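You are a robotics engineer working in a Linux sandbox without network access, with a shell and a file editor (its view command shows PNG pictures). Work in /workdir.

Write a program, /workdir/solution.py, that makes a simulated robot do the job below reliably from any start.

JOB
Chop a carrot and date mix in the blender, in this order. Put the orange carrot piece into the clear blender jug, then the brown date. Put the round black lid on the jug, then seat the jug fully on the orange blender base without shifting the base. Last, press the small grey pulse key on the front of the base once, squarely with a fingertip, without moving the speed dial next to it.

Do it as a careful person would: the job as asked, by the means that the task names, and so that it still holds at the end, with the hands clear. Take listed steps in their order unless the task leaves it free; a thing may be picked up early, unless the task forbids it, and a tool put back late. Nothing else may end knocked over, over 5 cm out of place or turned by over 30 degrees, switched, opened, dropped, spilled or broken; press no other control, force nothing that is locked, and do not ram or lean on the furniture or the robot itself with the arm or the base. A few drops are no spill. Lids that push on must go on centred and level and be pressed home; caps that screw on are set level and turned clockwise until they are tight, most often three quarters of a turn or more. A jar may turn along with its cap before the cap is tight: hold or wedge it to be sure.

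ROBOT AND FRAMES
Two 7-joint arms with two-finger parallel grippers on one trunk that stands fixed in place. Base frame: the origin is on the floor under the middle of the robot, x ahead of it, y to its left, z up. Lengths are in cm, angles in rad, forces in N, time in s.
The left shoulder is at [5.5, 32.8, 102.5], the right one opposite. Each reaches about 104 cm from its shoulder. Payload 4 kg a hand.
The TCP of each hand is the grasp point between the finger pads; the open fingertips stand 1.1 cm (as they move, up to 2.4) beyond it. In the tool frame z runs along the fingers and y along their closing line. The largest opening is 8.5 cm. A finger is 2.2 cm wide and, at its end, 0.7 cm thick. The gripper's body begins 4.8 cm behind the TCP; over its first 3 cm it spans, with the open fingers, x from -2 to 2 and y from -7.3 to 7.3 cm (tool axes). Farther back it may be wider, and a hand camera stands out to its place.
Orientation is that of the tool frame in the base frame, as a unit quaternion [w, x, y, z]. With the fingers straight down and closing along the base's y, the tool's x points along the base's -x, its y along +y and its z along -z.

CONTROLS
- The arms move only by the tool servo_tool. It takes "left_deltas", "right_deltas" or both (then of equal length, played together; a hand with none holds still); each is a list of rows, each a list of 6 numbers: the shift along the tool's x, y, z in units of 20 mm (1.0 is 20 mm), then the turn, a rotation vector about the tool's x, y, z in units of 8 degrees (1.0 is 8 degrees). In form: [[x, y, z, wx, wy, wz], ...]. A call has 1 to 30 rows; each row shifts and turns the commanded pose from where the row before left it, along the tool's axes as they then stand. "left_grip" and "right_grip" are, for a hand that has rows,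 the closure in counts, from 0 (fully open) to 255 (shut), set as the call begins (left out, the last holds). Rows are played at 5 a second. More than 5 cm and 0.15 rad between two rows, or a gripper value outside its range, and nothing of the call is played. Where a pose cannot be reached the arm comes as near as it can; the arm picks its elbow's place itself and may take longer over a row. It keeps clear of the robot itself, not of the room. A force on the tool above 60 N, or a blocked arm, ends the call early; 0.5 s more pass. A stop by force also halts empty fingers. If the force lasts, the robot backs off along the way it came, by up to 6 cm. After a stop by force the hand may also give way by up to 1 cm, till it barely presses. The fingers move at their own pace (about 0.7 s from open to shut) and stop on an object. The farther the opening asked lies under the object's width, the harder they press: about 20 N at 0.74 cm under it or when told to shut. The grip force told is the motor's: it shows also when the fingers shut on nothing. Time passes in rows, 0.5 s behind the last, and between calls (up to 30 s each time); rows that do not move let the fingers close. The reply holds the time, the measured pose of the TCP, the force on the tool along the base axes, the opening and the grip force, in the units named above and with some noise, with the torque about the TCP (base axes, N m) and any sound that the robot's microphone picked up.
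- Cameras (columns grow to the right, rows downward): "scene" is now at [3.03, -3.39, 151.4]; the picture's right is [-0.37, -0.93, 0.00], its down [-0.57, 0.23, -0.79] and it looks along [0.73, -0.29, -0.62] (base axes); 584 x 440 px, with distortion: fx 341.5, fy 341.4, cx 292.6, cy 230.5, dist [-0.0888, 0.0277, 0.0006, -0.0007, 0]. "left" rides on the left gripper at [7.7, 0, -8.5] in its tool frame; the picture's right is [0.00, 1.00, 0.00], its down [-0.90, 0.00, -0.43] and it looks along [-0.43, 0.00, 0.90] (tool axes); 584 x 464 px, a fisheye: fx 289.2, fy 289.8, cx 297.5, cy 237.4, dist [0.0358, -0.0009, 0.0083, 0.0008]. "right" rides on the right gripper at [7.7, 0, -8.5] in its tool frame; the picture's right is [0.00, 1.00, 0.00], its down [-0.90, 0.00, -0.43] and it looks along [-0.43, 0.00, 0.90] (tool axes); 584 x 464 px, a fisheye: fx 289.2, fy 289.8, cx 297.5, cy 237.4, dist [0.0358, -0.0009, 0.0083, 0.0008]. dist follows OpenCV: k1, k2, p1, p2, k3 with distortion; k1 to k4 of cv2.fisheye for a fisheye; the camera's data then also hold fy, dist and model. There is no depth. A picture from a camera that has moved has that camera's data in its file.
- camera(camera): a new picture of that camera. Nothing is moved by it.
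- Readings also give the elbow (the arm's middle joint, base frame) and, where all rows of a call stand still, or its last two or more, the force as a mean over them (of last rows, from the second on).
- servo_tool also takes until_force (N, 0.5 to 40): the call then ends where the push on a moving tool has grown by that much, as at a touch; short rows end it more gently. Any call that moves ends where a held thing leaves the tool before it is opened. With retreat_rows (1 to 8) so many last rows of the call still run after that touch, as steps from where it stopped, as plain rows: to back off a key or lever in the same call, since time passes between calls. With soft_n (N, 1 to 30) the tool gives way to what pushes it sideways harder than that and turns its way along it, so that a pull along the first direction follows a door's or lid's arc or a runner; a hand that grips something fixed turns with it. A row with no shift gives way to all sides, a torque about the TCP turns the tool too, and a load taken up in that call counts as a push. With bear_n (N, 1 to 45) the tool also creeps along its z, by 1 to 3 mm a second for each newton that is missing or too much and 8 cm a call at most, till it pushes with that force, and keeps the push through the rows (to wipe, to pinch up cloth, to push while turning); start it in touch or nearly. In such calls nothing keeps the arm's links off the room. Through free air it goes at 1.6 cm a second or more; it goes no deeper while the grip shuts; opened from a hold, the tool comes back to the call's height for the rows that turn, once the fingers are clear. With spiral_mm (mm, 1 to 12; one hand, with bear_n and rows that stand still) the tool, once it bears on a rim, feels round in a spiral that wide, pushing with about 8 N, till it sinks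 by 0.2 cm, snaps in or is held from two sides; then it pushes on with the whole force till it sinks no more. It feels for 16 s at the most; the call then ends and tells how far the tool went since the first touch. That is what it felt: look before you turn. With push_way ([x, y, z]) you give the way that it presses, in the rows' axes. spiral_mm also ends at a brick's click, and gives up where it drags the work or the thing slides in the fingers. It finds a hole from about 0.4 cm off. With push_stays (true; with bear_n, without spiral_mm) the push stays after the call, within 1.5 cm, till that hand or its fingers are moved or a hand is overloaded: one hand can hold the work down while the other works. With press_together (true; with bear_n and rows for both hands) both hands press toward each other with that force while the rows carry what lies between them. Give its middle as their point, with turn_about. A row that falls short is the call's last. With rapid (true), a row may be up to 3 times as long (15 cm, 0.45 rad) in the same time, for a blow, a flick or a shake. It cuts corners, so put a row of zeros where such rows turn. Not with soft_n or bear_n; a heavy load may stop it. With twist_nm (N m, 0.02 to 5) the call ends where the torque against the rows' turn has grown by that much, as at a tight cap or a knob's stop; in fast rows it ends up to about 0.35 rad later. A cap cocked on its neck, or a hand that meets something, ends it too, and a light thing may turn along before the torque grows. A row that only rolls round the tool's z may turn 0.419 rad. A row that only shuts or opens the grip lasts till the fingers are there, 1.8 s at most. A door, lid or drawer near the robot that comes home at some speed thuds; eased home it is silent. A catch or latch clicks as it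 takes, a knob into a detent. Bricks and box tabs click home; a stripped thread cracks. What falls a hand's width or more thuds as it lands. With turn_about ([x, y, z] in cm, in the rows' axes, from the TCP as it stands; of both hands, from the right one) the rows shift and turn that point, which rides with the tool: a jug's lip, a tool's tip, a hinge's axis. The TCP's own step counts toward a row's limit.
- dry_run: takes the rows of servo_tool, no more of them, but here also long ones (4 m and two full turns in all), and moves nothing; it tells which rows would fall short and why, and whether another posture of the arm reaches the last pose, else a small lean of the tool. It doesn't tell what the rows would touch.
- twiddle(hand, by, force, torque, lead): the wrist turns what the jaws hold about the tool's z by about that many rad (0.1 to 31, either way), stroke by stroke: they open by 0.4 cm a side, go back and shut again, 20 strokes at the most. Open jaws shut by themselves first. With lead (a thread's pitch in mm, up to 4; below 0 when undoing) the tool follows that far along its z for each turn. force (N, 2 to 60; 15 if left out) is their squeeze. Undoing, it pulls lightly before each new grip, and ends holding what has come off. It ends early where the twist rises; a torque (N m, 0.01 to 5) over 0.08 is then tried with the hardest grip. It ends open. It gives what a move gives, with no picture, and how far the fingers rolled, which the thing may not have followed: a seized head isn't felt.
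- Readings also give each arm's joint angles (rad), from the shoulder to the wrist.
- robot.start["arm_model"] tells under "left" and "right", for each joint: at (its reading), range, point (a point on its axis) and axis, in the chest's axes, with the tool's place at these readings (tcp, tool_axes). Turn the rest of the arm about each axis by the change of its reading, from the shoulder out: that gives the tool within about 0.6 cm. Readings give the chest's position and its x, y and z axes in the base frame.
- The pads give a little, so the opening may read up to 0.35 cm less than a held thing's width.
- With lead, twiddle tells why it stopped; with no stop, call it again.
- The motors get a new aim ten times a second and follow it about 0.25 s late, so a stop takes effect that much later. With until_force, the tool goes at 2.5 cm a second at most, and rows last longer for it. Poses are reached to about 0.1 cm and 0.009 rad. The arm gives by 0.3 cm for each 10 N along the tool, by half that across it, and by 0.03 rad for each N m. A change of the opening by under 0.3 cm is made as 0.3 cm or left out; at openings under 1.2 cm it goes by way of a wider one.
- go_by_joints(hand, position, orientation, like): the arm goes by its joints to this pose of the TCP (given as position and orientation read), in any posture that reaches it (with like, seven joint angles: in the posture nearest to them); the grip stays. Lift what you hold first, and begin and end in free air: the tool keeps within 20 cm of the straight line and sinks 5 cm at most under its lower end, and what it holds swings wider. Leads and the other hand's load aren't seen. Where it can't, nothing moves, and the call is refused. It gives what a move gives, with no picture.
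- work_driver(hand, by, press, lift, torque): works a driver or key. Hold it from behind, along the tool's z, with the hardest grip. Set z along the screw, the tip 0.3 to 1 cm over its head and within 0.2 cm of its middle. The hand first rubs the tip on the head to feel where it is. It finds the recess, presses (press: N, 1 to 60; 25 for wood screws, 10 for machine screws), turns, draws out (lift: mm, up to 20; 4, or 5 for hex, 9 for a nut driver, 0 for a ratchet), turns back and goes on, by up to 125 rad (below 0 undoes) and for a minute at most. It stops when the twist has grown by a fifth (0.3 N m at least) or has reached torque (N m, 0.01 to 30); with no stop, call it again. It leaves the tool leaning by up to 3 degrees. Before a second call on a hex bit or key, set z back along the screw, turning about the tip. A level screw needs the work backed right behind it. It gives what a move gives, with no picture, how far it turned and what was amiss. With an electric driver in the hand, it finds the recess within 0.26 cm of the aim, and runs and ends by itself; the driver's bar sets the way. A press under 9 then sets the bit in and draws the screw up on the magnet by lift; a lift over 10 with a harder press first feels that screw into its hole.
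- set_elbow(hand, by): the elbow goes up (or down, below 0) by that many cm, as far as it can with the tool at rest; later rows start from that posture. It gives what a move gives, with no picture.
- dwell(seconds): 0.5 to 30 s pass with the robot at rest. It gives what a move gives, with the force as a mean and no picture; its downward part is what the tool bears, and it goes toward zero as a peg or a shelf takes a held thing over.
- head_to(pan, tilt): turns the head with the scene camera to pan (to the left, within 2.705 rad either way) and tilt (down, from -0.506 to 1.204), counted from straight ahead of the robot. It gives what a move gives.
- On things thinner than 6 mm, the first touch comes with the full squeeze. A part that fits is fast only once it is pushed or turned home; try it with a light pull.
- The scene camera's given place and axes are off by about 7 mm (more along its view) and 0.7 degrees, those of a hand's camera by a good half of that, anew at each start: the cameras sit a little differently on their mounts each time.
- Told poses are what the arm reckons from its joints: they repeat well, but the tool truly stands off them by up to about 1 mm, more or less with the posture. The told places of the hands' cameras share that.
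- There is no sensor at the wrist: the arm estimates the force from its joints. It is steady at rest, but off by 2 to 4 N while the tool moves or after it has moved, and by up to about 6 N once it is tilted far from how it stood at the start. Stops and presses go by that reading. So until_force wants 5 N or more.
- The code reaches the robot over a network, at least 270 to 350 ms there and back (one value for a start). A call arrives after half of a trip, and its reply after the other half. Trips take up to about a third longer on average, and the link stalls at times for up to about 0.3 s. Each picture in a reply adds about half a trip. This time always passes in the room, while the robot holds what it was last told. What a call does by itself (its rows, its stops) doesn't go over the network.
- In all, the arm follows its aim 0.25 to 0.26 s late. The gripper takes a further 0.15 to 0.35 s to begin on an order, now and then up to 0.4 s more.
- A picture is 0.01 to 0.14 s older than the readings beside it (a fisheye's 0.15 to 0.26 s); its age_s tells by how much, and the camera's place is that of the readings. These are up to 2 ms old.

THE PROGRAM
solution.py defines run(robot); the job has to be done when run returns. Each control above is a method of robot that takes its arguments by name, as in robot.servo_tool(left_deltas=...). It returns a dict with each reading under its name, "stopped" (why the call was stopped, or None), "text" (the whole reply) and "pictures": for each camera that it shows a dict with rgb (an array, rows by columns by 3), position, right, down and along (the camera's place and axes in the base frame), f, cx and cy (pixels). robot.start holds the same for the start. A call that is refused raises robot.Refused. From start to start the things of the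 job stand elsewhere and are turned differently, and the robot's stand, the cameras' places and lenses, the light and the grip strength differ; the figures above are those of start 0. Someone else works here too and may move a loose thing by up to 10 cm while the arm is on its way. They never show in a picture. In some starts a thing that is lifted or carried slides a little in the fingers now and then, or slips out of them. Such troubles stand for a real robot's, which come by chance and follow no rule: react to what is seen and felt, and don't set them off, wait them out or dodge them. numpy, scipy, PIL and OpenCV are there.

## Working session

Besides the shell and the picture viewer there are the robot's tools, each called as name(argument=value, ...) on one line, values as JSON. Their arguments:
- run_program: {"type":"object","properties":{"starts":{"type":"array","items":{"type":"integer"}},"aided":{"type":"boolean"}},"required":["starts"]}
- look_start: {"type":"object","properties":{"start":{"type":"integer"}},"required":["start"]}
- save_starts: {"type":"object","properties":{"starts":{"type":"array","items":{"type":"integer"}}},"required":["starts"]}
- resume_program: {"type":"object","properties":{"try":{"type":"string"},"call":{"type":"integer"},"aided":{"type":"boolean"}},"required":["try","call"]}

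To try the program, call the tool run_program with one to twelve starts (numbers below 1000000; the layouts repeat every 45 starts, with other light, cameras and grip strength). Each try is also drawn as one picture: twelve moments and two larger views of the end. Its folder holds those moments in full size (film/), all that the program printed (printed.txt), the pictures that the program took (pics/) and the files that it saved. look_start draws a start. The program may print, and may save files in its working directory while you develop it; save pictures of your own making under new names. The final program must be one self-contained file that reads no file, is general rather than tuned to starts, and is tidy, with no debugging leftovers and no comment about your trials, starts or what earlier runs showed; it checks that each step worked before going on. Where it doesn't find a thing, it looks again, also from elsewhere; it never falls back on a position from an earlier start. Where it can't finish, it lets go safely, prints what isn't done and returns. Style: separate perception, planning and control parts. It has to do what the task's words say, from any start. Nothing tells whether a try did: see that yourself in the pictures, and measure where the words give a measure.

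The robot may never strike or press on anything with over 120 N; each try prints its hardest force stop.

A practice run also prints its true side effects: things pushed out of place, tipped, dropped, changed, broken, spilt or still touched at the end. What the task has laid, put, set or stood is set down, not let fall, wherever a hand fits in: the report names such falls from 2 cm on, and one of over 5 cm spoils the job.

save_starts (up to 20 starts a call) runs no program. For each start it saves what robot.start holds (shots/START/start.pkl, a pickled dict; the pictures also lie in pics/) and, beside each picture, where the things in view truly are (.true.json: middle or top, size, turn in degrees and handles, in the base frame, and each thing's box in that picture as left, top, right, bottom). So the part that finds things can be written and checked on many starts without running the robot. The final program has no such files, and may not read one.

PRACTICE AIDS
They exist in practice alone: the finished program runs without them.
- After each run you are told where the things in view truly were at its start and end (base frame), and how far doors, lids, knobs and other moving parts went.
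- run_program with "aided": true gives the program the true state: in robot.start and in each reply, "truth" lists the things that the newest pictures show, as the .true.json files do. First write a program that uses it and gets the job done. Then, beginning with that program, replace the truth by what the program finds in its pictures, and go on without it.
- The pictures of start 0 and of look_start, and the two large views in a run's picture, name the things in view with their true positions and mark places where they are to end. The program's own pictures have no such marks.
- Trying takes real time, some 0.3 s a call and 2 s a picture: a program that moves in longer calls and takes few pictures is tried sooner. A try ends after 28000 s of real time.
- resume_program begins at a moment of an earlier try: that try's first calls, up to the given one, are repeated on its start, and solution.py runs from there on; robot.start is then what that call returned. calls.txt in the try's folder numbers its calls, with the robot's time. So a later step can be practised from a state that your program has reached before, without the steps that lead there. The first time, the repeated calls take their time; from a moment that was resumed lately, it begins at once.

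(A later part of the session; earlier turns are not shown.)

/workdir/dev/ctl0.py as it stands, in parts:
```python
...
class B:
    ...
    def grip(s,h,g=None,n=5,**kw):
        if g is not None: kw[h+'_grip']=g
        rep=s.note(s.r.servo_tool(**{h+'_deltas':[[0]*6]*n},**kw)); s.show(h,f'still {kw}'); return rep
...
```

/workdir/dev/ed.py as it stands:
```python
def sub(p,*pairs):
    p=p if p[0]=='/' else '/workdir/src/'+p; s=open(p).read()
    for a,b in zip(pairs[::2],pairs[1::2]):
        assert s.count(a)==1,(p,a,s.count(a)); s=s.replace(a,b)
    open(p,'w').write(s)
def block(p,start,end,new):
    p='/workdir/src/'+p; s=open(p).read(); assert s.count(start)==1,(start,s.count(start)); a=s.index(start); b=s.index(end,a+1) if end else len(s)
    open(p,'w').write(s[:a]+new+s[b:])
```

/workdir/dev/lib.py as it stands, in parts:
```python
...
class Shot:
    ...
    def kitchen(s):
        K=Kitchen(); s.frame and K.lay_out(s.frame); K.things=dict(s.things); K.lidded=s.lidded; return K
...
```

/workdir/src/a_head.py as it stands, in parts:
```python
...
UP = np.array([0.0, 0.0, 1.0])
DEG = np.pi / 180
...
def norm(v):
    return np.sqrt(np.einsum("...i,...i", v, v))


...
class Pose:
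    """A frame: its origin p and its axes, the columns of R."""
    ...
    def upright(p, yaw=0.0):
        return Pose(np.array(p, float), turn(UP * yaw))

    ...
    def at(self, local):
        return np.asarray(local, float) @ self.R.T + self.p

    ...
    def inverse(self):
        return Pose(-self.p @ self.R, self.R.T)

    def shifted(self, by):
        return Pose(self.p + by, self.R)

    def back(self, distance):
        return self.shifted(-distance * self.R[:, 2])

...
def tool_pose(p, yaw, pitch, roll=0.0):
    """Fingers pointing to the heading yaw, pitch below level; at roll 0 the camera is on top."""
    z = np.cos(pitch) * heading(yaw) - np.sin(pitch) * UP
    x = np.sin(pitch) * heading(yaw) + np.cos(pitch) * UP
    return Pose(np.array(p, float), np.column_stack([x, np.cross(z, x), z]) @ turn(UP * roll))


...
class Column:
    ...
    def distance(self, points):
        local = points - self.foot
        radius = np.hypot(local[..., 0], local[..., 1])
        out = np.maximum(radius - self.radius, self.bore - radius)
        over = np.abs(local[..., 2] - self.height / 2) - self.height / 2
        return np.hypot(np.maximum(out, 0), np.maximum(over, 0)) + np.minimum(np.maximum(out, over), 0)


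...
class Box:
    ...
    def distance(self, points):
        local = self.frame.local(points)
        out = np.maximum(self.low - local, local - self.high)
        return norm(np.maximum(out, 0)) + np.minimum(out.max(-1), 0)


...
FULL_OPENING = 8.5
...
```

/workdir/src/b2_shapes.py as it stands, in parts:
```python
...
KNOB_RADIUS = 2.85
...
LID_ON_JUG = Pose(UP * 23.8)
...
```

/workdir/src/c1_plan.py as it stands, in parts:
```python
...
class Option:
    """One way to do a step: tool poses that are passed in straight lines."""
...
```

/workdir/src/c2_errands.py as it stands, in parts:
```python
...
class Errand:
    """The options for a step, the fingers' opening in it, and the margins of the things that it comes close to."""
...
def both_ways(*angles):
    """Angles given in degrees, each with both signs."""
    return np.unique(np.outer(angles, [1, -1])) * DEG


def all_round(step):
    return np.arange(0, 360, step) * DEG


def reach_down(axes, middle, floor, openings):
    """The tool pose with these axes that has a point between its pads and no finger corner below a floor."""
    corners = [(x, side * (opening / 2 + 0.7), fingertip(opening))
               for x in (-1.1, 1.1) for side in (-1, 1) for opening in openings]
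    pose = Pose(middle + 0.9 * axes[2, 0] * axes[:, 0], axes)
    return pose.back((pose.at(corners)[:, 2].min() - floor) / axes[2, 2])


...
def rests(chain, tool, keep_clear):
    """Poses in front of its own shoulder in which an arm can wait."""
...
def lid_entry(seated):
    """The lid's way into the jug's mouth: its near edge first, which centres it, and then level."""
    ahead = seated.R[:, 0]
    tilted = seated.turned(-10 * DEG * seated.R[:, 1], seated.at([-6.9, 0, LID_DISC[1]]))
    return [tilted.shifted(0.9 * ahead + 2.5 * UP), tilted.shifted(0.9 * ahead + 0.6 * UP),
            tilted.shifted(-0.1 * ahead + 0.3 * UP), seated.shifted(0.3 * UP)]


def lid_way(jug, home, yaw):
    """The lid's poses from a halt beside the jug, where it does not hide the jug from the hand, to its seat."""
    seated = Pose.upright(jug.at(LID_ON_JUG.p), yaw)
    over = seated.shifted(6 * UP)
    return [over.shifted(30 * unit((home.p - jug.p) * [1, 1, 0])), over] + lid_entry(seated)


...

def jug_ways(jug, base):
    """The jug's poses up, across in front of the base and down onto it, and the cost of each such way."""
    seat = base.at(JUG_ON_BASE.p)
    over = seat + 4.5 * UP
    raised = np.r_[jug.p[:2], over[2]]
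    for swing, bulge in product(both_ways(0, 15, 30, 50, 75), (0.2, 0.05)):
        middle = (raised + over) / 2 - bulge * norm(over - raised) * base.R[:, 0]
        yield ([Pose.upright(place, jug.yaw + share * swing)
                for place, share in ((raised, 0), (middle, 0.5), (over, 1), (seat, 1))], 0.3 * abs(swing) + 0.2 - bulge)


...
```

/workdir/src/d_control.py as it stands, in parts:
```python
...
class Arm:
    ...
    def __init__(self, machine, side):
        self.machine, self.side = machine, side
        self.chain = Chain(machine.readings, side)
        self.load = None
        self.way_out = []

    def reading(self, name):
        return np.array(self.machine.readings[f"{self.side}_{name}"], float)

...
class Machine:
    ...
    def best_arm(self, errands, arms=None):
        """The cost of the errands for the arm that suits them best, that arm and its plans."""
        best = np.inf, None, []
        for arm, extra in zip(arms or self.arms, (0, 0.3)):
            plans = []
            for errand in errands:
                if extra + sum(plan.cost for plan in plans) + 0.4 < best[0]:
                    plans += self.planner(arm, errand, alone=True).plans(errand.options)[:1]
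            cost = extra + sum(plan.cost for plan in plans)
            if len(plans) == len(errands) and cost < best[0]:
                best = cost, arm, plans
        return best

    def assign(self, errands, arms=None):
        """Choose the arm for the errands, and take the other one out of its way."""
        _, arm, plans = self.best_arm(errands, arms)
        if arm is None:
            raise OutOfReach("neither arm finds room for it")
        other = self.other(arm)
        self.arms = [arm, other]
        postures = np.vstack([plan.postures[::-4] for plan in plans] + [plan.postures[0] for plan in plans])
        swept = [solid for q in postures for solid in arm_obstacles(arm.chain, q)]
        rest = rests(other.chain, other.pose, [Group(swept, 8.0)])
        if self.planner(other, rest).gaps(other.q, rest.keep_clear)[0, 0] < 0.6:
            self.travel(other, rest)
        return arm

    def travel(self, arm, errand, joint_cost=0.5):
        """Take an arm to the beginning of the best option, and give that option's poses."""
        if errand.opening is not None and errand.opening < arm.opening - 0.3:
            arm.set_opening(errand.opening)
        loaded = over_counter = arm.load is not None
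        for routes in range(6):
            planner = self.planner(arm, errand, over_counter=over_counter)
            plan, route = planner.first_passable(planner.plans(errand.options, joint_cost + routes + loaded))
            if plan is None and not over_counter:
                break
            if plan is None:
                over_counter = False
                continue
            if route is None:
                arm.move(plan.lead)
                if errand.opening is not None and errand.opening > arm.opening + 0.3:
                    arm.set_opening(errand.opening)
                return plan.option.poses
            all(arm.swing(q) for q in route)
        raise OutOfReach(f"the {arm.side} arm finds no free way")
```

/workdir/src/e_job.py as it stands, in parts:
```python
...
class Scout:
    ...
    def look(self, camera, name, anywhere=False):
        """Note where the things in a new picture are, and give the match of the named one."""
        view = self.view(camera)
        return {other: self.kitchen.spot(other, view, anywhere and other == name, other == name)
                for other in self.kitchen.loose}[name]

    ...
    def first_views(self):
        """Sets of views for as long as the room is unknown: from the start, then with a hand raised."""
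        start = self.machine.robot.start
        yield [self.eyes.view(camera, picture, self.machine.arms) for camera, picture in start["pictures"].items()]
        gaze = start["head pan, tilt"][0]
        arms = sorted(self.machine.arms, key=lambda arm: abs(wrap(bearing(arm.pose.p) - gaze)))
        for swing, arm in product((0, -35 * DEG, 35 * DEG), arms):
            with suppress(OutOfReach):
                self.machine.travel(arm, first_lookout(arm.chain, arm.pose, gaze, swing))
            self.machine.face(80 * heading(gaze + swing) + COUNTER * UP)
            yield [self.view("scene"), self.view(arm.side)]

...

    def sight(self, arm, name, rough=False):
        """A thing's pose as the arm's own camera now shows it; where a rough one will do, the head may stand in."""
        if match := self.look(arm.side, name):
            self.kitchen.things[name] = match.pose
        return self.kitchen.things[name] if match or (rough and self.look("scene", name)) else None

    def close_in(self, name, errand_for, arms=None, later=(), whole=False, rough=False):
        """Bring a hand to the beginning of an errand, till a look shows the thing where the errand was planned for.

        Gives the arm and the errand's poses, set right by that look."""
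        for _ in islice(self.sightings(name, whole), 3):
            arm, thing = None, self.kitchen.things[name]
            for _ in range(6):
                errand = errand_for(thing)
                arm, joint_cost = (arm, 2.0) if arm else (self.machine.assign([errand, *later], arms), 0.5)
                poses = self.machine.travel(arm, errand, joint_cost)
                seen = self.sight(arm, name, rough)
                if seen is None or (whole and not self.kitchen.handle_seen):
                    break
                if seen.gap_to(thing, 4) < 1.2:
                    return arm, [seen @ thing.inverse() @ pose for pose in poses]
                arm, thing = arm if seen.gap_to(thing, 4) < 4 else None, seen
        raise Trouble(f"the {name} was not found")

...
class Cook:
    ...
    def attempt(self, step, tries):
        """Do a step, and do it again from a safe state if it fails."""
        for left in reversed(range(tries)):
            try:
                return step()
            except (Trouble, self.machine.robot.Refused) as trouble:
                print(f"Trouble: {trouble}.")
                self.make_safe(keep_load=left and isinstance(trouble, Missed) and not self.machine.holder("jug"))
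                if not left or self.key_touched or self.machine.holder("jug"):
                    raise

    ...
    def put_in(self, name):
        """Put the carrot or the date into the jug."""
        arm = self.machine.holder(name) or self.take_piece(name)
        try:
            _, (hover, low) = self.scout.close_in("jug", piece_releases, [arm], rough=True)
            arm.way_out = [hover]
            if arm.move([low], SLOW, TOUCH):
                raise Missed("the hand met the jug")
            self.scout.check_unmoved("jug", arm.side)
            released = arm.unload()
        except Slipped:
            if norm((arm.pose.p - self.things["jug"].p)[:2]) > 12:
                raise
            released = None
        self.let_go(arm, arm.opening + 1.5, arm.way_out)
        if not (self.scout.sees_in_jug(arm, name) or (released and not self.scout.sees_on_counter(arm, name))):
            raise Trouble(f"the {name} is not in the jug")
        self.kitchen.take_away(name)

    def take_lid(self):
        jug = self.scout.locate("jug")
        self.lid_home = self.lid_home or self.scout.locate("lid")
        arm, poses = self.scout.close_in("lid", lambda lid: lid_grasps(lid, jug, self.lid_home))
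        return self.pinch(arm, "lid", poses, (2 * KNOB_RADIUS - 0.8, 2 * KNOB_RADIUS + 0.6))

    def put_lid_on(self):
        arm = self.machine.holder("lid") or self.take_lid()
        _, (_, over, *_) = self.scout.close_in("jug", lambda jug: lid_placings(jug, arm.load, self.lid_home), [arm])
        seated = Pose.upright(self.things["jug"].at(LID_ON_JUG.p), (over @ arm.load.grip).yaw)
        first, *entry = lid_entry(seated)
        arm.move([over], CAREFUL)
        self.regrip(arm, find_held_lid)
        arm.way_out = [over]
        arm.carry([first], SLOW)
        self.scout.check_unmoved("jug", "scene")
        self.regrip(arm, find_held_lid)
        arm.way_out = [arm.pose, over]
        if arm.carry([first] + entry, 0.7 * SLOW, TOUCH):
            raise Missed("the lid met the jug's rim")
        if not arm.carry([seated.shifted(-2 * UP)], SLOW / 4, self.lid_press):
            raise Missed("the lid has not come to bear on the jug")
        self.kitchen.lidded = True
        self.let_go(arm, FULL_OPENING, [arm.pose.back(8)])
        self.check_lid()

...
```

```bash
cd /workdir && cat src/b1_view.py src/b2_shapes.py; cat dev/build.sh dev/rec.py dev/ed.py dev/lg.sh dev/mall.sh
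```

```text
# ======================================================================================
# Perception: pictures and the matching of outlines
# ======================================================================================

GREY, ORANGE = 0, 1


def sample(image, pixels):
    """Values of an image at fractional pixels."""
    flat = pixels.reshape(-1, 2).astype(np.float32)
    grid = np.resize(flat, (len(flat) // 1000 + 1, 1000, 2))
    values = cv2.remap(image, grid, None, cv2.INTER_LINEAR)
    return values.reshape((-1,) + image.shape[2:])[:len(flat)].reshape(pixels.shape[:-1] + image.shape[2:])


def told_camera(picture):
    axes = np.column_stack([picture["right"], picture["down"], picture["along"]])
    return Pose(np.array(picture["position"], float), turn(turn_vector(axes)))


class View:
    """A picture with its lens and its camera's place; parts hidden by the given balls are left out."""

    def __init__(self, picture, camera, white=np.ones(3), blockers=()):
        self.camera = camera
        self.eye = camera.p
        self.focal = np.array([picture["f"], picture.get("fy", picture["f"])])
        self.middle = np.array([picture["cx"], picture["cy"]])
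        self.dist = np.array(picture.get("dist", np.zeros(5)), float)
        self.fisheye = picture.get("model") == "fisheye"
        self.rgb = (picture["rgb"] / white).astype(np.float32)
        red, green, blue = cv2.split(self.rgb)
        self.channels = np.dstack([(red + green + blue) / 3, (red - blue) / 2])
        self.blockers = list(blockers)
        self.free = self.free_pixels()

    def without(self, blockers):
        view = copy(self)
        view.blockers = self.blockers + list(blockers)
        view.free = view.free_pixels()
        return view

    def project(self, points):
        local = self.camera.local(points)
        x, y, z = local[..., 0], local[..., 1], local[..., 2]
        radius, k = np.hypot(x, y) + 1e-9, self.dist
        if self.fisheye:
            t = np.arctan2(radius, z)
            s = t * t
            flat = local[..., :2] * (t * (1 + s * (k[0] + s * (k[1] + s * (k[2] + s * k[3])))) / radius)[..., None]
        else:
            z = np.maximum(z, 0.5 * radius)
            x, y, s = x / z, y / z, (radius / z) ** 2
            scale = 1 + s * (k[0] + s * (k[1] + s * k[4]))
            flat = np.stack([x * scale + 2 * k[2] * x * y + k[3] * (s + 2 * x * x),
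                             y * scale + 2 * k[3] * x * y + k[2] * (s + 2 * y * y)], -1)
        return flat * self.focal + self.middle

    def rays(self, pixels):
        pixels = np.asarray(pixels, float)
        bent = ((pixels - self.middle) / self.focal).reshape(-1, 1, 2)
        undistort = cv2.fisheye.undistortPoints if self.fisheye else cv2.undistortPoints
        flat = undistort(bent, np.eye(3), self.dist).reshape(pixels.shape)
        return unit(np.concatenate([flat, np.ones(pixels.shape[:-1] + (1,))], -1)) @ self.camera.R.T

    def on_level(self, pixels, height):
        rays = self.rays(pixels)
        return self.eye + rays * (height - self.eye[2]) / np.minimum(rays[..., 2:], -0.02)

    def free_pixels(self):
        rows, columns = self.rgb.shape[:2]
        rays = self.rays(np.dstack(np.meshgrid(np.arange(1.5, columns, 4), np.arange(1.5, rows, 4))))
        free = rays @ self.camera.R[:, 2] > np.cos(62 * DEG)
        for *place, radius in self.blockers:
            centre = place - self.eye
            if norm(centre) > radius + 2:
                free &= rays @ centre < np.sqrt(centre @ centre - radius ** 2)
        free[[0, -1]] = free[:, [0, -1]] = False
        return cv2.resize(free.astype(np.float32), (columns, rows))

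    def sees(self, points):
        return sample(self.free, self.project(points)) > 0.5


@dataclass(eq=False)
class Edges:
    """Points on a thing's edges, with the edges' directions and their lighter sides (zero if not known)."""
    points: np.ndarray
    along: np.ndarray
    lighter: np.ndarray
    shown: np.ndarray = True
    channel: np.ndarray = GREY

    def __post_init__(self):
        shape = np.broadcast_shapes(self.points.shape[:-1], np.shape(self.shown))
        self.points, self.along, self.lighter = (np.broadcast_to(v, shape + (3,))
                                                 for v in (self.points, self.along, self.lighter))
        self.shown, self.channel = np.broadcast_to(self.shown, shape), np.broadcast_to(self.channel, shape)

    def __add__(self, other):
        axis = self.points.ndim - 2
        return Edges(*(np.concatenate(pair, axis) for pair in zip(vars(self).values(), vars(other).values())))

    def pictured(self, view, pose):
        """Pixels, normals toward the lighter side, and which of the points can be seen."""
        pixels = view.project(pose.at(self.points))
        normals = unit(view.project(pose.at(self.points + 0.02 * self.along)) - pixels)[..., ::-1] * [1, -1]
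        side = ((view.project(pose.at(self.points + 0.02 * self.lighter)) - pixels) * normals).sum(-1, keepdims=True)
        return pixels, np.where(side < 0, -normals, normals), self.shown & (sample(view.free, pixels) > 0.5)


@dataclass(eq=False)
class Match:
    """A fitted pose, the share of the outline's visible points that lie on edges, and their number.

    It is not whole if the thing's turn was not seen, and not sure if something else might look as much like it."""
    pose: Pose
    support: float
    seen: int
    whole: bool = True
    sure: bool = True


def outline_scores(views, outline, poses, blur):
    """How well the pictures' edges run along an outline, for poses that each hold a list of places."""
    total, count = 0.0, 0.0
    for view in views:
        smooth = cv2.GaussianBlur(view.channels, (0, 0), blur)
        slopes = np.stack([cv2.Sobel(smooth, -1, 1, 0), cv2.Sobel(smooth, -1, 0, 1)], -1) / 8
        slopes = slopes / np.hypot(norm(slopes), 2.0 / blur)[..., None]
        slopes = slopes.reshape(slopes.shape[:2] + (4,)).astype(np.float32)
        sums, counts = [], []
        for pose in poses:
            pose = Pose(pose.p.reshape(-1, 1, 3), pose.R)
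            edges = outline(pose.local(view.eye))
            pixels, normals, seen = edges.pictured(view, pose)
            both = sample(slopes, pixels)
            slope = np.where(edges.channel[..., None] == GREY, both[..., :2], both[..., 2:])
            across = (slope * normals).sum(-1)
            askew = np.abs(slope[..., 0] * normals[..., 1] - slope[..., 1] * normals[..., 0])
            agree = np.maximum(np.where(edges.lighter.any(-1), across, np.abs(across)) - askew, 0)
            sums.append((agree * seen).sum(-1))
            counts.append(0.7 * seen.sum(-1) + 0.3 * edges.shown.sum(-1))
        total, count = total + np.array(sums), count + np.array(counts)
    return total / np.maximum(count, 1)


def nearest_edges(view, edges, pose, reach):
    """For each point of an outline, the sharpest edge within reach pixels across it."""
    pixels, normals, seen = edges.pictured(view, pose)
    steps = np.arange(-reach - 2, reach + 2.1, 0.5)
    line = pixels[:, None] + steps[:, None] * normals[:, None]
    sideways = (normals[:, ::-1] * [1, -1])[:, None]
    both = np.mean([sample(view.channels, line + k * sideways) for k in (-2, -1, 0, 1, 2)], 0)
    profile = np.where(edges.channel[:, None] == GREY, both[..., 0], both[..., 1])
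    slope = 2 * ndimage.gaussian_filter1d(profile, 1.4, order=1, mode="nearest")
    slope = np.where(edges.lighter.any(-1)[:, None], slope, np.abs(slope))
    before, here, after, steps = slope[:, 3:-5], slope[:, 4:-4], slope[:, 5:-3], steps[4:-4]
    peaks = np.where((here >= before) & (here > after) & (here > 0.8), here, 0)
    best = np.arange(len(peaks)), np.argmax(np.sqrt(peaks) / (1 + (steps / reach) ** 2), 1)
    bend = np.maximum(2 * here[best] - before[best] - after[best], 1e-6)
    offset = steps[best[1]] + 0.25 * np.clip((after[best] - before[best]) / bend, -1, 1)
    return pixels + offset[:, None] * normals, normals, np.minimum(peaks[best] / 3, 1) * seen, seen


def fit_outline(views, outline, guess, spread, reaches=(6, 4, 3, 2, 2), pivot=np.zeros(3)):
    """Move a pose till its outline lies on the pictures' edges; spread is the doubt in its shifts and turns."""
    spread = np.array(spread, float)
    loose = spread > 0

    def moved(x):
        change = np.zeros(6)
        change[loose] = x * spread[loose]
        return guess @ Pose(pivot + change[:3], turn(change[3:])) @ Pose(-pivot)

    def misses(pose):
        return np.concatenate([((view.project(pose.at(edges.points)) - pixels) * normals).sum(-1)
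                               for view, edges, (pixels, normals, _, _) in zip(views, outlines, found)])

    x = np.zeros(loose.sum())
    for reach in reaches:
        outlines = [outline(moved(x).local(view.eye)) for view in views]
        found = [nearest_edges(view, edges, moved(x), reach) for view, edges in zip(views, outlines)]
        weights, seen = (np.concatenate([hits[k] for hits in found]) for k in (2, 3))
        miss = misses(moved(x))
        slopes = np.column_stack([(misses(moved(x + 0.01 * axis)) - miss) / 0.01 for axis in np.eye(len(x))])
        step = np.zeros(len(x))
        for scale in np.geomspace(reach / 2, max(reach / 6, 0.4), 8):
            trust = weights / (1 + ((miss + slopes @ step) / scale) ** 2) ** 2 / max(scale, 0.7) ** 2
            step = -np.linalg.solve(slopes.T * trust @ slopes + np.eye(len(x)), slopes.T * trust @ miss + x)
        x = x + step
    pixels_per_cm = np.concatenate([view.focal[0] / norm(moved(x).at(edges.points) - view.eye)
                                    for view, edges in zip(views, outlines)])
    on_edge = (np.abs(misses(moved(x))) < np.maximum(1, 0.1 * pixels_per_cm)) * weights
    return Match(moved(x), on_edge.sum() / max(seen.sum(), 1), seen.sum())


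def straight_edges(lines, spacing, **more):
    """Edges along lines, each given by its two ends and its lighter side."""
    rows = [(start + t * (end - start), unit(end - start), lighter) for start, end, lighter in np.array(lines, float)
            for t in np.linspace(0, 1, int(norm(end - start) / spacing) + 2)]
    return Edges(*np.array(rows).transpose(1, 0, 2), **more)


def mirrored(lines):
    return np.concatenate([lines, np.multiply(lines, [1, -1, 1])])


def best_apart(scores, places, distance, count):
    """The numbers of the best scores whose places lie at least that distance apart."""
    scores, chosen = scores.copy(), []
    while len(chosen) < count and scores.max() > 0:
        chosen.append(np.argmax(scores))
        scores[norm(places - places[chosen[-1]]) < distance] = 0
    return chosen


# ======================================================================================
# Perception: the shapes of the things
# ======================================================================================

OPEN_GRIPPER = straight_edges(mirrored([
    [(-1.04, 4.26, 0.48), (-1.05, 4.26, -2.33), (0, -1, 0)], [(0.64, 4.26, 1.09), (-0.80, 4.26, 1.07), (0, -1, 1)],
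    [(1.14, 4.45, 0.71), (1.14, 4.84, 0.75), (0, 0, 1)], [(1.26, 7.29, -4.76), (1.25, 7.02, -6.86), (0, 1, 0)],
    [(0.88, 3.15, -4.63), (0.87, 2.33, -5.59), (0, -1, 1)], [(1.75, 3.82, -5.73), (1.74, 2.88, -6.82), (0, 1, -1)],
    [(1.08, 0.76, -4.88), (1.08, 1.51, -4.87), (0, 0, 1)], [(1.09, 0.14, -5.05), (1.09, 0.63, -4.91), (0, 0, 1)],
    [(0.87, 1.76, -5.07), (0.87, 2.17, -5.34), (0, 1, 1)], [(0.76, 5.59, -0.13), (0.76, 5.59, -1.83), (0, 1, 0)]]), 0.2)

# Each thing's frame has its origin in the middle of its underside. Round parts are given by radius and heights.
# The jug's x points to its handle; the base's x points from its front to its back.
LID_DISC = (7.93, 1.2, 2.45)
KNOB_RADIUS = 2.85
JUG_FOOT = (5.17, 0.0, 2.25)
JUG_FLOOR_RADIUS, JUG_SHADOW_RADIUS = 4.9, 6.5
JUG_WALL = ((4.97, 2.0), (7.47, 25.0))
JUG_HANDLE = ((7.6, 22.5), (9.2, 22.5), (10.3, 21.85), (10.6, 20.6), (10.6, 11.0), (9.8, 9.8), (6.8, 9.05))
HANDLE_RADIUS = 0.75
JUG_WEIGHT = 7.3
BASE_RING = (5.97, 6.34, 16.6, 18.1)
BASE_FOOT = (9.64, 9.73, 4.93)
# Each side of the control panel: where it meets the body (x, distance out) and its front edge (x, distance out).
PANEL_TOP = ((-8.45, 14.48), (-9.2, 14.55))
PANEL_BOTTOM = ((-9.4, -7.15), (-9.61, -7.2))
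PANEL_SIDE = ((-9.19, 6.03), (-9.62, 5.85))
KEY_FACE = (-10.85, -4.0, 11.5)
KEY_RADIUS = 0.77
CARROT_HALF = np.array([2.75, 1.5, 1.45])
DATE_HALF = np.array([1.75, 0.8, 0.75])
PIECES = {"carrot": CARROT_HALF, "date": DATE_HALF}
LID_ON_JUG = Pose(UP * 23.8)
JUG_ON_BASE = Pose(UP * BASE_RING[2])

ROUND = heading(np.arange(48) * np.pi / 24)


def circle_edges(radius, height, lighter, **more):
    return Edges(ROUND * radius + UP * np.asarray(height)[..., None], np.cross(UP, ROUND), lighter, **more)


def facing(eye, radius):
    """How far the eye stands outside each point of an upright round wall."""
    return (eye * ROUND).sum(-1) - radius


def lid_outline(eye):
    radius, low, high = LID_DISC
    return circle_edges(radius, np.where((facing(eye, radius) > 0) == (eye[..., 2] > low), low, high), ROUND)


def overhead(eye):
    return norm(eye[..., :2]) < 0.4 * eye[..., 2]


def foot_outline(eye):
    """The jug's foot is darker than the counter, but lighter than the shadow that rings it when seen from overhead."""
    radius, low, high = JUG_FOOT
    return (circle_edges(radius, np.where(facing(eye, radius) > 0, low, high), ROUND, shown=~overhead(eye))
            + circle_edges(radius, high, UP, shown=facing(eye, radius) > 0.3 * eye[..., 2])
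            + circle_edges(JUG_FLOOR_RADIUS, high, -ROUND, shown=overhead(eye)))


def shadow_outline(eye):
    return circle_edges(JUG_SHADOW_RADIUS, JUG_FOOT[2], ROUND, shown=overhead(eye))


def wall_outline(eye):
    (low_radius, low), (high_radius, high) = JUG_WALL
    share = np.tile(np.linspace(0.05, 0.9, 12), 2)[:, None]
    radius_at_eye = low_radius + (high_radius - low_radius) * (eye[..., 2] - low) / (high - low)
    cosine = radius_at_eye / np.maximum(norm(eye[..., :2]), 1e-6)
    out = heading(bearing(eye) + np.repeat([-1, 1], 12) * np.arccos(np.clip(cosine, -1, 1)))
    bottom, top = out * low_radius + UP * low, out * high_radius + UP * high
    return Edges(bottom + share * (top - bottom), unit(top - bottom), -out, cosine < 0.85)


def rim_outline(eye):
    radius, height = JUG_WALL[1]
    return circle_edges(radius, height, -ROUND, shown=facing(eye, radius) < 0)


def handle_outline(eye):
    corners = np.insert(JUG_HANDLE, 1, 0, axis=1)
    pieces = [(a + (k + 0.5) / count * (b - a), unit(b - a))
              for a, b, count in zip(corners, corners[1:], (2, 2, 2, 12, 2, 4)) for k in range(count)]
    middle, along = np.array(pieces * 2).transpose(1, 0, 2)
    to_eye = eye - middle
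    to_eye = to_eye - along * (to_eye * along).sum(-1, keepdims=True)
    out = np.cross(along, unit(to_eye)) * np.repeat([-1, 1], len(pieces))[:, None]
    return Edges(middle + HANDLE_RADIUS * out, along, -out, norm(to_eye) > 0.3 * norm(eye - middle))


def base_outline(eye):
    inner, outer, floor, top = BASE_RING
    front, side, height = BASE_FOOT
    toward = (unit(eye * [1, 1, 0]) * ROUND).sum(-1)
    floor_shows = 2 * inner * np.abs(toward) * (eye[..., 2] - top) > 2.5 * norm(eye[..., :2])
    edges = (circle_edges(outer, floor, ROUND, shown=(facing(eye, outer) > 3) & (eye[..., 2] > top))
             + circle_edges(inner, np.where(facing(eye, inner) > 0, top, floor), -ROUND, shown=floor_shows)
             + straight_edges([[(-front, -5.5, height), (-front, 5.5, height), UP]], 0.8, shown=eye[..., 0] < -14))
    for sign in (-1, 1):
        edges += straight_edges([[(-5.5, sign * side, height), (5.5, sign * side, height), UP]], 1.0,
                                shown=sign * eye[..., 1] > side + 5)
    left = np.array([0, 1.0, 0])
    for out, ends, rims in ((UP, (-4.8 * left, 4.8 * left), PANEL_TOP), (-UP, (-4.8 * left, 4.8 * left), PANEL_BOTTOM),
                            (left, (7.8 * UP, 13.2 * UP), PANEL_SIDE), (-left, (7.8 * UP, 13.2 * UP), PANEL_SIDE)):
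        for (x, distance), side_shows in zip(rims, (True, False)):
            edges += straight_edges([[end + distance * out + [x, 0, 0] for end in ends] + [out]], 0.6,
                                    shown=((eye @ out > rims[0][1]) == side_shows) & (eye[..., 0] < -14))
    return Edges(edges.points, edges.along, edges.lighter, edges.shown, ORANGE)


def key_outline(eye):
    out = ROUND[::2, ::-1]
    return Edges(KEY_FACE + KEY_RADIUS * out, np.cross(out, [1, 0, 0]), -out, eye[..., 0] < KEY_FACE[0])


def top_outline(eye):
    """The lid as it sits on the jug."""
    lid = lid_outline(LID_ON_JUG.local(eye))
    return Edges(LID_ON_JUG.at(lid.points), lid.along, lid.lighter)


def joined(*outlines):
    return lambda eye: sum((outline(eye) for outline in outlines[1:]), outlines[0](eye))


cd /workdir; if [ "$1" = final ]; then cat src/*.py > solution.py; else cat src/*.py dev/rec.py $1 > solution.py; fi; python -c "import ast;ast.parse(open('/workdir/solution.py').read())"; wc -l solution.py


# ---------------- dev recorder
import pickle as _pk, time as _tm, builtins as _bi, io as _io
np.set_printoptions(precision=2, suppress=True, linewidth=200)
_run = run
class _R: pass
_S = _R(); _S.T = {}; _S.fresh = {}; _S.shots = []; _S.t = 0; _S.step = ''; _S.cook = None; _S.log = open('log.txt', 'w')
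def _log(*a):
    _bi.print('%5.0f' % _S.t, *a, file=_S.log, flush=True)
def print(*a):
    _bi.print(*a); _log('PRINT', *a)
def _loc(p):
    F = _S.cook and _S.cook.kitchen.frame
    return np.round(F.local(p) if F else np.array(p), 1)
def _true(name, T):
    n = {'base': 'blender drive', 'jug': 'blender jar', 'lid': 'blender lid', 'carrot': 'carrot piece', 'date': 'date'}[name]
    if n not in T: return None
    t = T[n]; c = np.array(t['centre'] if 'centre' in t else t['top'], float); y = t['yaw'] * DEG
    if name == 'jug':
        y += np.pi / 2
        if 'blender beater' in T: return np.array(T['blender beater']['centre']), UP * 3.1, y, t['tilt']
        return c, np.array([2.3, 0, 12.55]), y, t['tilt']
    if name == 'base': return c, UP * 16.6, y + np.pi / 2, 0
    return c, UP * {'lid': 2.6, 'carrot': 1.4, 'date': .9}[name], y + {'lid': 0, 'carrot': 79, 'date': -4}[name] * DEG, t['tilt']
def _err(name, m, T):
    if m is None: return 'none'
    s = 's%.2f n%d%s' % (m.support, m.seen, '' if m.whole else ' nohandle'); t = _true(name, T)
    if t is None: return s + ' at %s yaw %d tilt %.1f' % (_loc(m.pose.p), m.pose.yaw / DEG, m.pose.tilt / DEG)
    dy = wrap(m.pose.yaw - t[2]) / DEG
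    if name in PIECES: dy = (dy + 90) % 180 - 90
    return s + ' err %s' % (m.pose.at(t[1]) - t[0]) + (' %.0fdeg' % dy if name != 'lid' else '') + (' tilt %.1f/%d' % (m.pose.tilt / DEG, t[3]) if m.pose.tilt > 1e-4 else '')
class _Proxy:
    def __init__(s, r): s.r = r; s.start = r.start; s.Refused = r.Refused; s.note(r.start)
    def note(s, rep):
        _S.t = rep.get('time', _S.t)
        if rep.get('truth') is not None and rep.get('pictures'):
            _S.fresh = {t['name']: t for t in rep['truth']}; _S.T.update(_S.fresh)
    def __getattr__(s, name):
        def f(**a):
            try: rep = getattr(s.r, name)(**a)
            except s.Refused as e: _log('REFUSED', name, str(e)[:200], np.array(a.get('like', []))); raise
            s.note(rep)
            h = a.get('hand') or ('left' if 'left_deltas' in a else 'right' if 'right_deltas' in a else None)
            if h:
                extra = [l[:130] for l in rep['text'].split('\n') if not l.startswith(('left_', 'right_', 'chest', 'head', 'time', 'left joints', 'right joints'))]
                what = 'JOINTS err %.2f q %s' % (np.abs(np.array(rep[h + '_joint angles']) - a['like']).max(), np.array(a['like'])) if 'like' in a else 'servo %d %s' % (len(a.get(h + '_deltas', [])), ' '.join('%s=%s' % (k[-5:], v) for k, v in a.items() if 'deltas' not in k))
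                _log('  ', h[0].upper(), what, _loc(rep[h + '_position']), 'F', np.array(rep[h + '_ft_force']), 'w', rep[h + '_gripper_width'], *(['!!'] + extra if extra else []))
            return rep
        return f
_v = Eyes.view
def _view(self, camera, picture, arms, *a):
    v = _v(self, camera, picture, arms, *a); v.number = len(_S.shots); v.T = _S.fresh; v.name = camera; K = _S.cook.kitchen
    P = lambda p: None if p is None else (p.p, p.R)
    pic = dict(picture); pic['rgb'] = cv2.imencode('.png', picture['rgb'])[1]
    _S.shots.append(dict(cam=camera, pic=pic, camera=P(v.camera), white=np.median(self.whites[camera], 0), blockers=np.array(v.blockers), T=_S.fresh, allT=dict(_S.T), step=_S.step, t=_S.t,
        things={k: P(p) for k, p in K.things.items()}, frame=P(K.frame), lidded=K.lidded, loose=list(K.loose), tools={a.side: P(a.pose) for a in arms}, w={a.side: a.opening for a in arms},
        loads={a.side: a.load and (a.load.name, P(a.load.grip)) for a in arms}))
    _log('PIC', v.number, camera, 'eye', _loc(v.eye))
    return v
Eyes.view = _view
_f = Kitchen.find
def _find(self, name, view, *a, **k):
    m = _f(self, name, view, *a, **k)
    t = _true(name, view.T)
    if m is not None or (t is not None and view.sees(t[0])): _log('      see', view.number, view.name[0], name, _err(name, m, view.T))
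    return m
Kitchen.find = _find
def _wrap(fn, name):
    def g(view, *a, **k):
        m = fn(view, *a, **k); _log('      HELD', view.number, fn.__name__, _err(name, m, view.T)); return m
    return g
find_held_lid = _wrap(find_held_lid, 'lid'); find_hooked_jug = _wrap(find_hooked_jug, 'jug')
_si = sits_in
def sits_in(pose, seat, play):
    ok = _si(pose, seat, play); _log('      SITS', ok, pose.p - seat.p, 'tilt %.1f' % (pose.tilt / DEG), [(n, _S.fresh[n].get('centre', _S.fresh[n].get('top')), _S.fresh[n].get('tilt')) for n in ('blender lid', 'blender jar mouth', 'blender drive') if n in _S.fresh]); return ok
_fj = find_in_jug
def find_in_jug(name, view, jug):
    m = _fj(name, view, jug); _log('      INJUG', view.number, name, _err(name, m, view.T)); return m
_fp = ArmPlanner.first_passable
def _first(self, plans):
    p, r = _fp(self, plans)
    if p is None: _log('NOPLAN', len(plans)); return p, r
    F = _S.cook.kitchen.frame; R = (F.R.T if F else np.eye(3)) @ p.option.poses[0].R
    _log('plan', 'LR'[int(self.chain.shoulder[1] < 0)], 'cost %.2f (%.2f)' % (p.cost, p.option.cost), 'lead', p.lead and len(p.lead), 'route', r and len(r), 'yaw %d pitch %d' % (bearing(R[:, 2]) / DEG, -np.arcsin(R[2, 2].clip(-1, 1)) / DEG), p.postures[0])
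    return p, r
ArmPlanner.first_passable = _first
_a = Cook.attempt
def _att(self, step, tries):
    _S.cook = self; _S.step = getattr(step, '__name__', None) or step.args[0]; _log('=== STEP', _S.step); return _a(self, step, tries)
Cook.attempt = _att
def run(robot):
    t0 = _tm.time()
    try: _run(_Proxy(robot))
    finally:
        _pk.dump(_S.shots, open('shots.pkl', 'wb')); print('t %d real %d cpu %d pics %d' % (_S.t, _tm.time() - t0, _tm.process_time(), len(_S.shots)))
def sub(p,*pairs):
    p=p if p[0]=='/' else '/workdir/src/'+p; s=open(p).read()
    for a,b in zip(pairs[::2],pairs[1::2]):
        assert s.count(a)==1,(p,a,s.count(a)); s=s.replace(a,b)
    open(p,'w').write(s)
def block(p,start,end,new):
    p='/workdir/src/'+p; s=open(p).read(); assert s.count(start)==1,(start,s.count(start)); a=s.index(start); b=s.index(end,a+1) if end else len(s)
    open(p,'w').write(s[:a]+new+s[b:])
# lg.sh run start from-step [n]
sed -n "/=== STEP $3/,\$p" /workdir/runs/$(printf %03d $1)_start$2/log.txt | sed 's/stopped in row/row/; s/the force on the tool changed by as much as was asked.*/TOUCH/; s/  */ /g' | cut -c1-${W:-150} | head -${4:-60}
cd /workdir/dev; (./py mock.py $(seq 0 2 44) > o0.txt 2>&1 & ./py mock.py $(seq 1 2 43) > o1.txt 2>&1; wait); cat o0.txt o1.txt | tr -d "'" | sed ':a;N;$!ba;s/\n     / /g; s/servo: [0-9]*, //g; s/, pics: [0-9]*//g'
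```

```bash
cd /workdir/dev && cat > /tmp/e1.py <<'EOF'
from ed import *
block('c2_errands.py','def lid_way(','def jug_ways(','''def lid_way(jug, yaw, side):
    """The lid's poses from a halt beside the jug, where it does not hide the jug from the hand, to its seat."""
    seated = Pose.upright(jug.at(LID_ON_JUG.p), yaw)
    over = seated.shifted(6 * UP)
    return [over.shifted(seated.R @ [-11, 27 * side, 0]), over] + lid_entry(seated)


def lid_grasps(lid, jug):
    """Hover, take the knob and lift, in such a way that the lid can then be put on."""
    options = []
    for yaw, pitch, swing, side in product(all_round(20), (85, 72, 60, 50), both_ways(0, 30), (1, -1)):
        grasp = reach_down(lid.R @ tool_pose(lid.p, yaw - lid.yaw, pitch * DEG).R, lid.at(4.4 * UP), lid.p[2] + 3.2,
                           [2 * KNOB_RADIUS])
        in_lid = Pose.upright(lid.p, yaw).inverse() @ grasp
        way = [pose @ in_lid for pose in lid_way(jug, yaw + swing, side)]
        cost = 0.01 * (85 - pitch) + 0.2 * abs(swing) + 0.01 * norm((way[0].p - lid.p)[:2])
        options.append(Option([grasp.back(8), grasp, grasp.shifted(5 * UP)] + way, cost))
    return Errand(options, FULL_OPENING, {"lid": 0, "jug": 1.0})


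def lid_placings(jug, load):
    ways = [[pose @ load.grip.inverse() for pose in lid_way(jug, yaw, side)] for yaw in all_round(15) for side in (1, -1)]
    return Errand([Option(way, 0.01 * norm((way[0].p - load.home.p)[:2])) for way in ways], None, {"jug": 0, "handle": 0})


''')
sub('e_job.py','lambda lid: lid_grasps(lid, jug, self.lid_home))','partial(lid_grasps, jug=jug))',
 'lambda jug: lid_placings(jug, arm.load, self.lid_home), [arm])','partial(lid_placings, load=arm.load), [arm], rough=70)',
 'piece_releases, [arm], rough=True)','piece_releases, [arm], rough=np.inf)',
 '''    def sight(self, arm, name, rough=False):
        """A thing's pose as the arm's own camera now shows it; where a rough one will do, the head may stand in."""
        if match := self.look(arm.side, name):
            self.kitchen.things[name] = match.pose
        return self.kitchen.things[name] if match or (rough and self.look("scene", name)) else None
''','''    def sight(self, arm, name, rough=0):
        """A thing's pose as the arm's own camera now shows it.

        Failing that, the head may confirm a pose that was seen from less than the rough distance."""
        if match := self.look(arm.side, name):
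            self.kitchen.things[name] = match.pose
        elif not (rough and self.look("scene", name) and self.kitchen.ranges[name] < rough):
            return None
        return self.kitchen.things[name]
''','whole=False, rough=False):','whole=False, rough=0):')
EOF
./py /tmp/e1.py; cat mock.py; cat t10.py
```

```text
"""Kinematic mock: python mock.py start [start...]; perfect perception. env MOVE=name: displace that thing."""
import sys,time
sys.path.insert(0,'/workdir/dev')
import lib
from lib import *
NAMES={'base':'blender drive','jug':'blender jar','lid':'blender lid','carrot':'carrot piece','date':'date'}
V=int(os.environ.get('V',0))
class Mock:
    class Refused(Exception): pass
    def __init__(s,k,rng):
        s.start=st(k%45); T=truth(k%45); o,th=roomframe(T); s.F=F=Pose.upright(o+UP*84.9,th)
        s.T={'base':F,'jug':F@Pose.upright([-19,21,0],-135*DEG),'carrot':F@Pose.upright([-21.3,67.6,0],80*DEG),'lid':Pose.upright(TP_(T,'blender lid').p),'date':TP_(T,'date')}
        for n in os.environ.get('MOVE','').split():
            for _ in range(1000):
                P=s.T[n].shifted(heading(rng.uniform(0,7))*rng.uniform(5,10)); l=F.local(P.p); r={'jug':7.5,'lid':8,'base':11}.get(n,2.5)
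                K=Kitchen(); K.lay_out(F); K.things={m:v for m,v in s.T.items() if m!=n}
                if l[0]>-27+r*.6 and min(o.distance(P.p+6*UP*(n!='x')*.3) for o in K.zones[2:]+[x for _,x in K.solids()])>r: break
            s.T[n]=P if n=='lid' else P.turned(UP*rng.uniform(-.35,.35),P.p); print(' moved',n,l[:2],round((s.T[n].yaw-F.yaw)/DEG))
        s.ch={h:Chain(s.start,h) for h in SIDES}; s.q={h:np.array(s.start[h+'_joint angles']) for h in SIDES}; s.w={h:8.5 for h in SIDES}
        s.K=Kitchen(); s.K.lay_out(F); s.gap=(99,''); s.n={'servo':0,'joints':0,'pics':0}; s.t=0; s.step=''; s.q0=dict(s.q); s.held=None
    def check(s,h,q):
        if np.abs(q-s.q0[h]).max()<.05: return
        c,r=s.ch[h].balls(q,hand_balls(s.w[h]))
        for i,z in enumerate(s.K.zones[2:]):
            g=(z.distance(c)-r).min()
            if g<s.gap[0]: s.gap=(round(float(g),1),h,i,s.step)
    def force(s,h,P):
        a=s.cook.machine.holder('jug')
        if not a or a.side!=h: return np.zeros(3)
        p=s.T['base'].local((P@a.load.grip).p); return -7.3*UP*(p[2]>(16.6 if norm(p[:2])<3 else 0))
    def reply(s,text=''):
        r={'stopped':None,'text':text}
        for h in SIDES:
            P=s.ch[h].pose(s.q[h]); r.update({h+'_position':P.p,h+'_orientation':np.roll(Rotation.from_matrix(P.R).as_quat(),1),h+'_joint angles':s.q[h],h+'_gripper_width':s.w[h],h+'_ft_force':s.force(h,P)})
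        return r
    def servo_tool(s,**a):
        h='left' if 'left_deltas' in a else 'right'; P=s.ch[h].pose(s.q[h]); s.n['servo']+=1; assert len(a[h+'_deltas'])<=30
        if h+'_grip' in a:
            s.w[h]=8.5*(1-a[h+'_grip']/255)
            if s.w[h]==0:
                for n,w in(('carrot',2.8),('date',1.8),('lid',5.7)):
                    if n in s.cook.kitchen.loose and norm(s.T[n].p+UP*(5 if n=='lid' else 2)-P.p)<2.8: s.w[h]=w
                if norm(s.T['jug'].at([10.6,0,17])-P.p)<2: s.w[h]=1.5
        for r in a[h+'_deltas']:
            r=np.array(r); assert norm(r[:3])*2<5 and norm(r[3:])*8*DEG<.15
            P=P@Pose(r[:3]*2,turn(r[3:]*8*DEG)); s.q[h]=s.ch[h].reach(s.q[h][None],P.p[None],P.R[None],5)[0][0]; s.check(h,s.q[h]); s.t+=.2
        s.t+=.9
        k=s.T['base'].local(P.at([0,0,2.45]))-KEY_FACE
        return s.reply('heard: click' if .25<k[0]<1 and norm(k[1:])<1 else '')
    def dwell(s,**a): return s.reply()
    def go_by_joints(s,hand,position,orientation,like):
        q=np.array(like); s.n['joints']+=1; s.t+=np.abs(q-s.q[hand]).max()/.35+1
        for t in np.linspace(0,1,20): s.check(hand,s.q[hand]+t*(q-s.q[hand]))
        s.q[hand]=q; return s.reply()
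    def head_to(s,**a): return s.reply()
    def camera(s,camera): s.n['pics']+=1; return {'pictures':{camera:None}}
class FV:
    def __init__(s,c,arms):
        s.c=c; s.first=False
        if c=='scene': s.eye=np.array([3,0,151.])
        else: P=[a for a in arms if a.side==c][0].pose; s.eye=P.at([7.7,0,-8.5]); s.ax=P.R@[-.43,0,.9]
def view(self,c,pic,arms): v=FV(c,arms); v.first=pic is not None; return v
Eyes.view=view
def find(self,name,v,anywhere):
    if v.first and os.environ.get('BLIND'): return None
    if name!='base' and self.frame is None: return None
    P=M.T[name]
    if v.c=='scene': return Match(P.shifted(RANDOM.normal(0,.6,3)*[1,1,0]),1,100)
    return Match(P,1,100) if unit(P.p+UP*{'jug':12,'base':10}.get(name,0)-v.eye)@v.ax>.55 else None
Kitchen.find=find
_e=Kitchen.expect
def expect(self,name,pose): _e(self,name,pose); M.T[name]=self.things[name]
Kitchen.expect=expect
lib.find_held_lid=lib.find_hooked_jug=lambda v,g,*a: Match(g,1,100)
exec(open('/workdir/dev/mock_more.py').read())
_fp=ArmPlanner.first_passable
def fp(self,plans):
    p,r=_fp(self,plans)
    if p is not None:
        M.worst[M.step]=max(M.worst.get(M.step,0),round(float(p.cost),1)); R=M.F.R.T@p.option.poses[0].R
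        if V: print('  ',M.step,'LR'[int(self.chain.shoulder[1]<0)],'cost %.2f (%.2f)'%(p.cost,p.option.cost),'lead',p.lead and len(p.lead),'route',r and len(r),M.F.local(p.option.poses[0].p).round(),'yaw %d pitch %d'%(bearing(R[:,2])/DEG,-np.arcsin(R[2,2].clip(-1,1))/DEG),p.postures[0],'%.0fs'%(time.process_time()-t0))
    elif V: print('   no plan',len(plans))
    return p,r
ArmPlanner.first_passable=fp
_a=Cook.attempt
def att(self,step,tries):
    M.cook=self; M.step=getattr(step,'__name__',None) or step.args[0]; _a(self,step,tries); M.arms+=self.machine.arms[0].side[0]
Cook.attempt=att
for k in map(int,sys.argv[1:]):
    M=Mock(k,np.random.default_rng(k)); M.worst={}; M.arms=''; t0=time.process_time(); print(k,round(M.F.yaw/DEG),end=' ')
    run(M); print('    ',M.arms,M.n,'t %d cpu %d'%(M.t,time.process_time()-t0),'gap',M.gap,list(M.worst.values()),flush=True)
from dateset import *
R=[];F=[]
for n,v,D,K in dataset(list(map(int,sys.argv[1:]))):
    m=K.find('date',v,True); vis=D is not None and v.without(K.look_alikes('date')).sees(D.p+.7*UP)
    if m is None:
        if vis: print('miss',n,int(norm(D.p-v.eye)),end='; ')
        elif D is not None and v.sees(D.p+.7*UP): print('masked',n,end='; ')
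        continue
    r=norm(m.pose.p-v.eye)
    if D is not None and norm((m.pose.p-D.p)[:2])<1.5+r/30: R.append((r,m.support,*D.local(m.pose.p)[:2],((m.pose.yaw-D.yaw)/DEG+90)%180-90))
    else: F.append((n,int(r),round(float(m.support),2),K.frame.local(m.pose.p)[:2].round().tolist(),'vis' if vis else ''))
R=np.array(R); print(); print(len(R),np.percentile(R[:,1],[0,3,10,50,100]))
N=R[R[:,0]<25]; print(len(N)); print(np.percentile(N,[0,10,50,90,100],axis=0).T)
print(F)
```

```bash
cd /workdir/dev && cat > /tmp/e2.py <<'EOF'
from ed import *
sub('d_control.py','''        self.way_out = []

    def reading''','''        self.way_out = []
        self.handicap = 0.0

    def reading''',
'''        for arm, extra in zip(arms or self.arms, (0, 0.3)):
            plans = []
''','''        for arm, extra in zip(arms or self.arms, (0, 0.3)):
            plans, extra = [], extra + arm.handicap
''',
'''    def travel(self, arm, errand, joint_cost=0.5):
        """Take an arm to the beginning of the best option, and give that option's poses."""
''','''    def travel(self, arm, errand, joint_cost=0.5):
        """Approach an errand, if need be by way of a rest; an arm that finds no way is less apt to be chosen again."""
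        try:
            return self.approach(arm, errand, joint_cost)
        except OutOfReach:
            arm.handicap += 2.0
            if arm.load is not None:
                raise
        self.approach(arm, rests(arm.chain, arm.pose, []))
        return self.approach(arm, errand)

    def approach(self, arm, errand, joint_cost=0.5):
        """Take an arm to the beginning of the best option, and give that option's poses."""
''','self.travel(other, rest)','self.approach(other, rest)')
sub('e_job.py','self.machine.travel(arm, first_lookout','self.machine.approach(arm, first_lookout',
'''        for left in reversed(range(tries)):''','''        for arm in self.machine.arms:
            arm.handicap = 0.0
        for left in reversed(range(tries)):''')
EOF
./py /tmp/e2.py; (./py mock.py 6 2 > /tmp/m1.txt &  ./py t10.py 19 20; wait); cat /tmp/m1.txt
```

```text
miss s16r 54; miss s19l 61; miss s20l 56; miss s45r 75; miss 19:2:4l 56; miss 19:2:5l 49; masked 20:1:10r; miss 20:2:4l 57; masked 20:0:9r; 
165 [0.76 0.83 0.92 1.14 2.  ]
27
[[19.23 19.77 20.15 22.06 23.33]
 [ 0.92  1.06  1.17  1.43  1.51]
 [-0.59 -0.54 -0.28 -0.19 -0.07]
 [-0.14 -0.11 -0.02  0.02  0.04]
 [-8.33 -5.53 -1.61  0.45  1.74]]
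[('s43r', 57, 0.96, [-13.0, 10.0], '')]
6 47 Trouble: the right arm finds no free way.
Done.
     lllllll {'servo': 67, 'joints': 2, 'pics': 23} t 211 cpu 11 gap (1.3, 'left', 2, 'carrot') [1.3, 0.4, 0.5, 0.7, 2.9, 0.1]
2 48 Done.
     lllllll {'servo': 66, 'joints': 3, 'pics': 23} t 202 cpu 10 gap (0.9, 'left', 2, 'date') [1.7, 1.7, 0.6, 0.4, 1.3, 0.1]
```

```bash
cd /workdir/dev && ./py -c "
from ed import *
sub('b3_find.py','sure=score > 0.85 and','sure=score > 1.1 and')" && cd .. && sh dev/build.sh
```

```text
2099 solution.py
```

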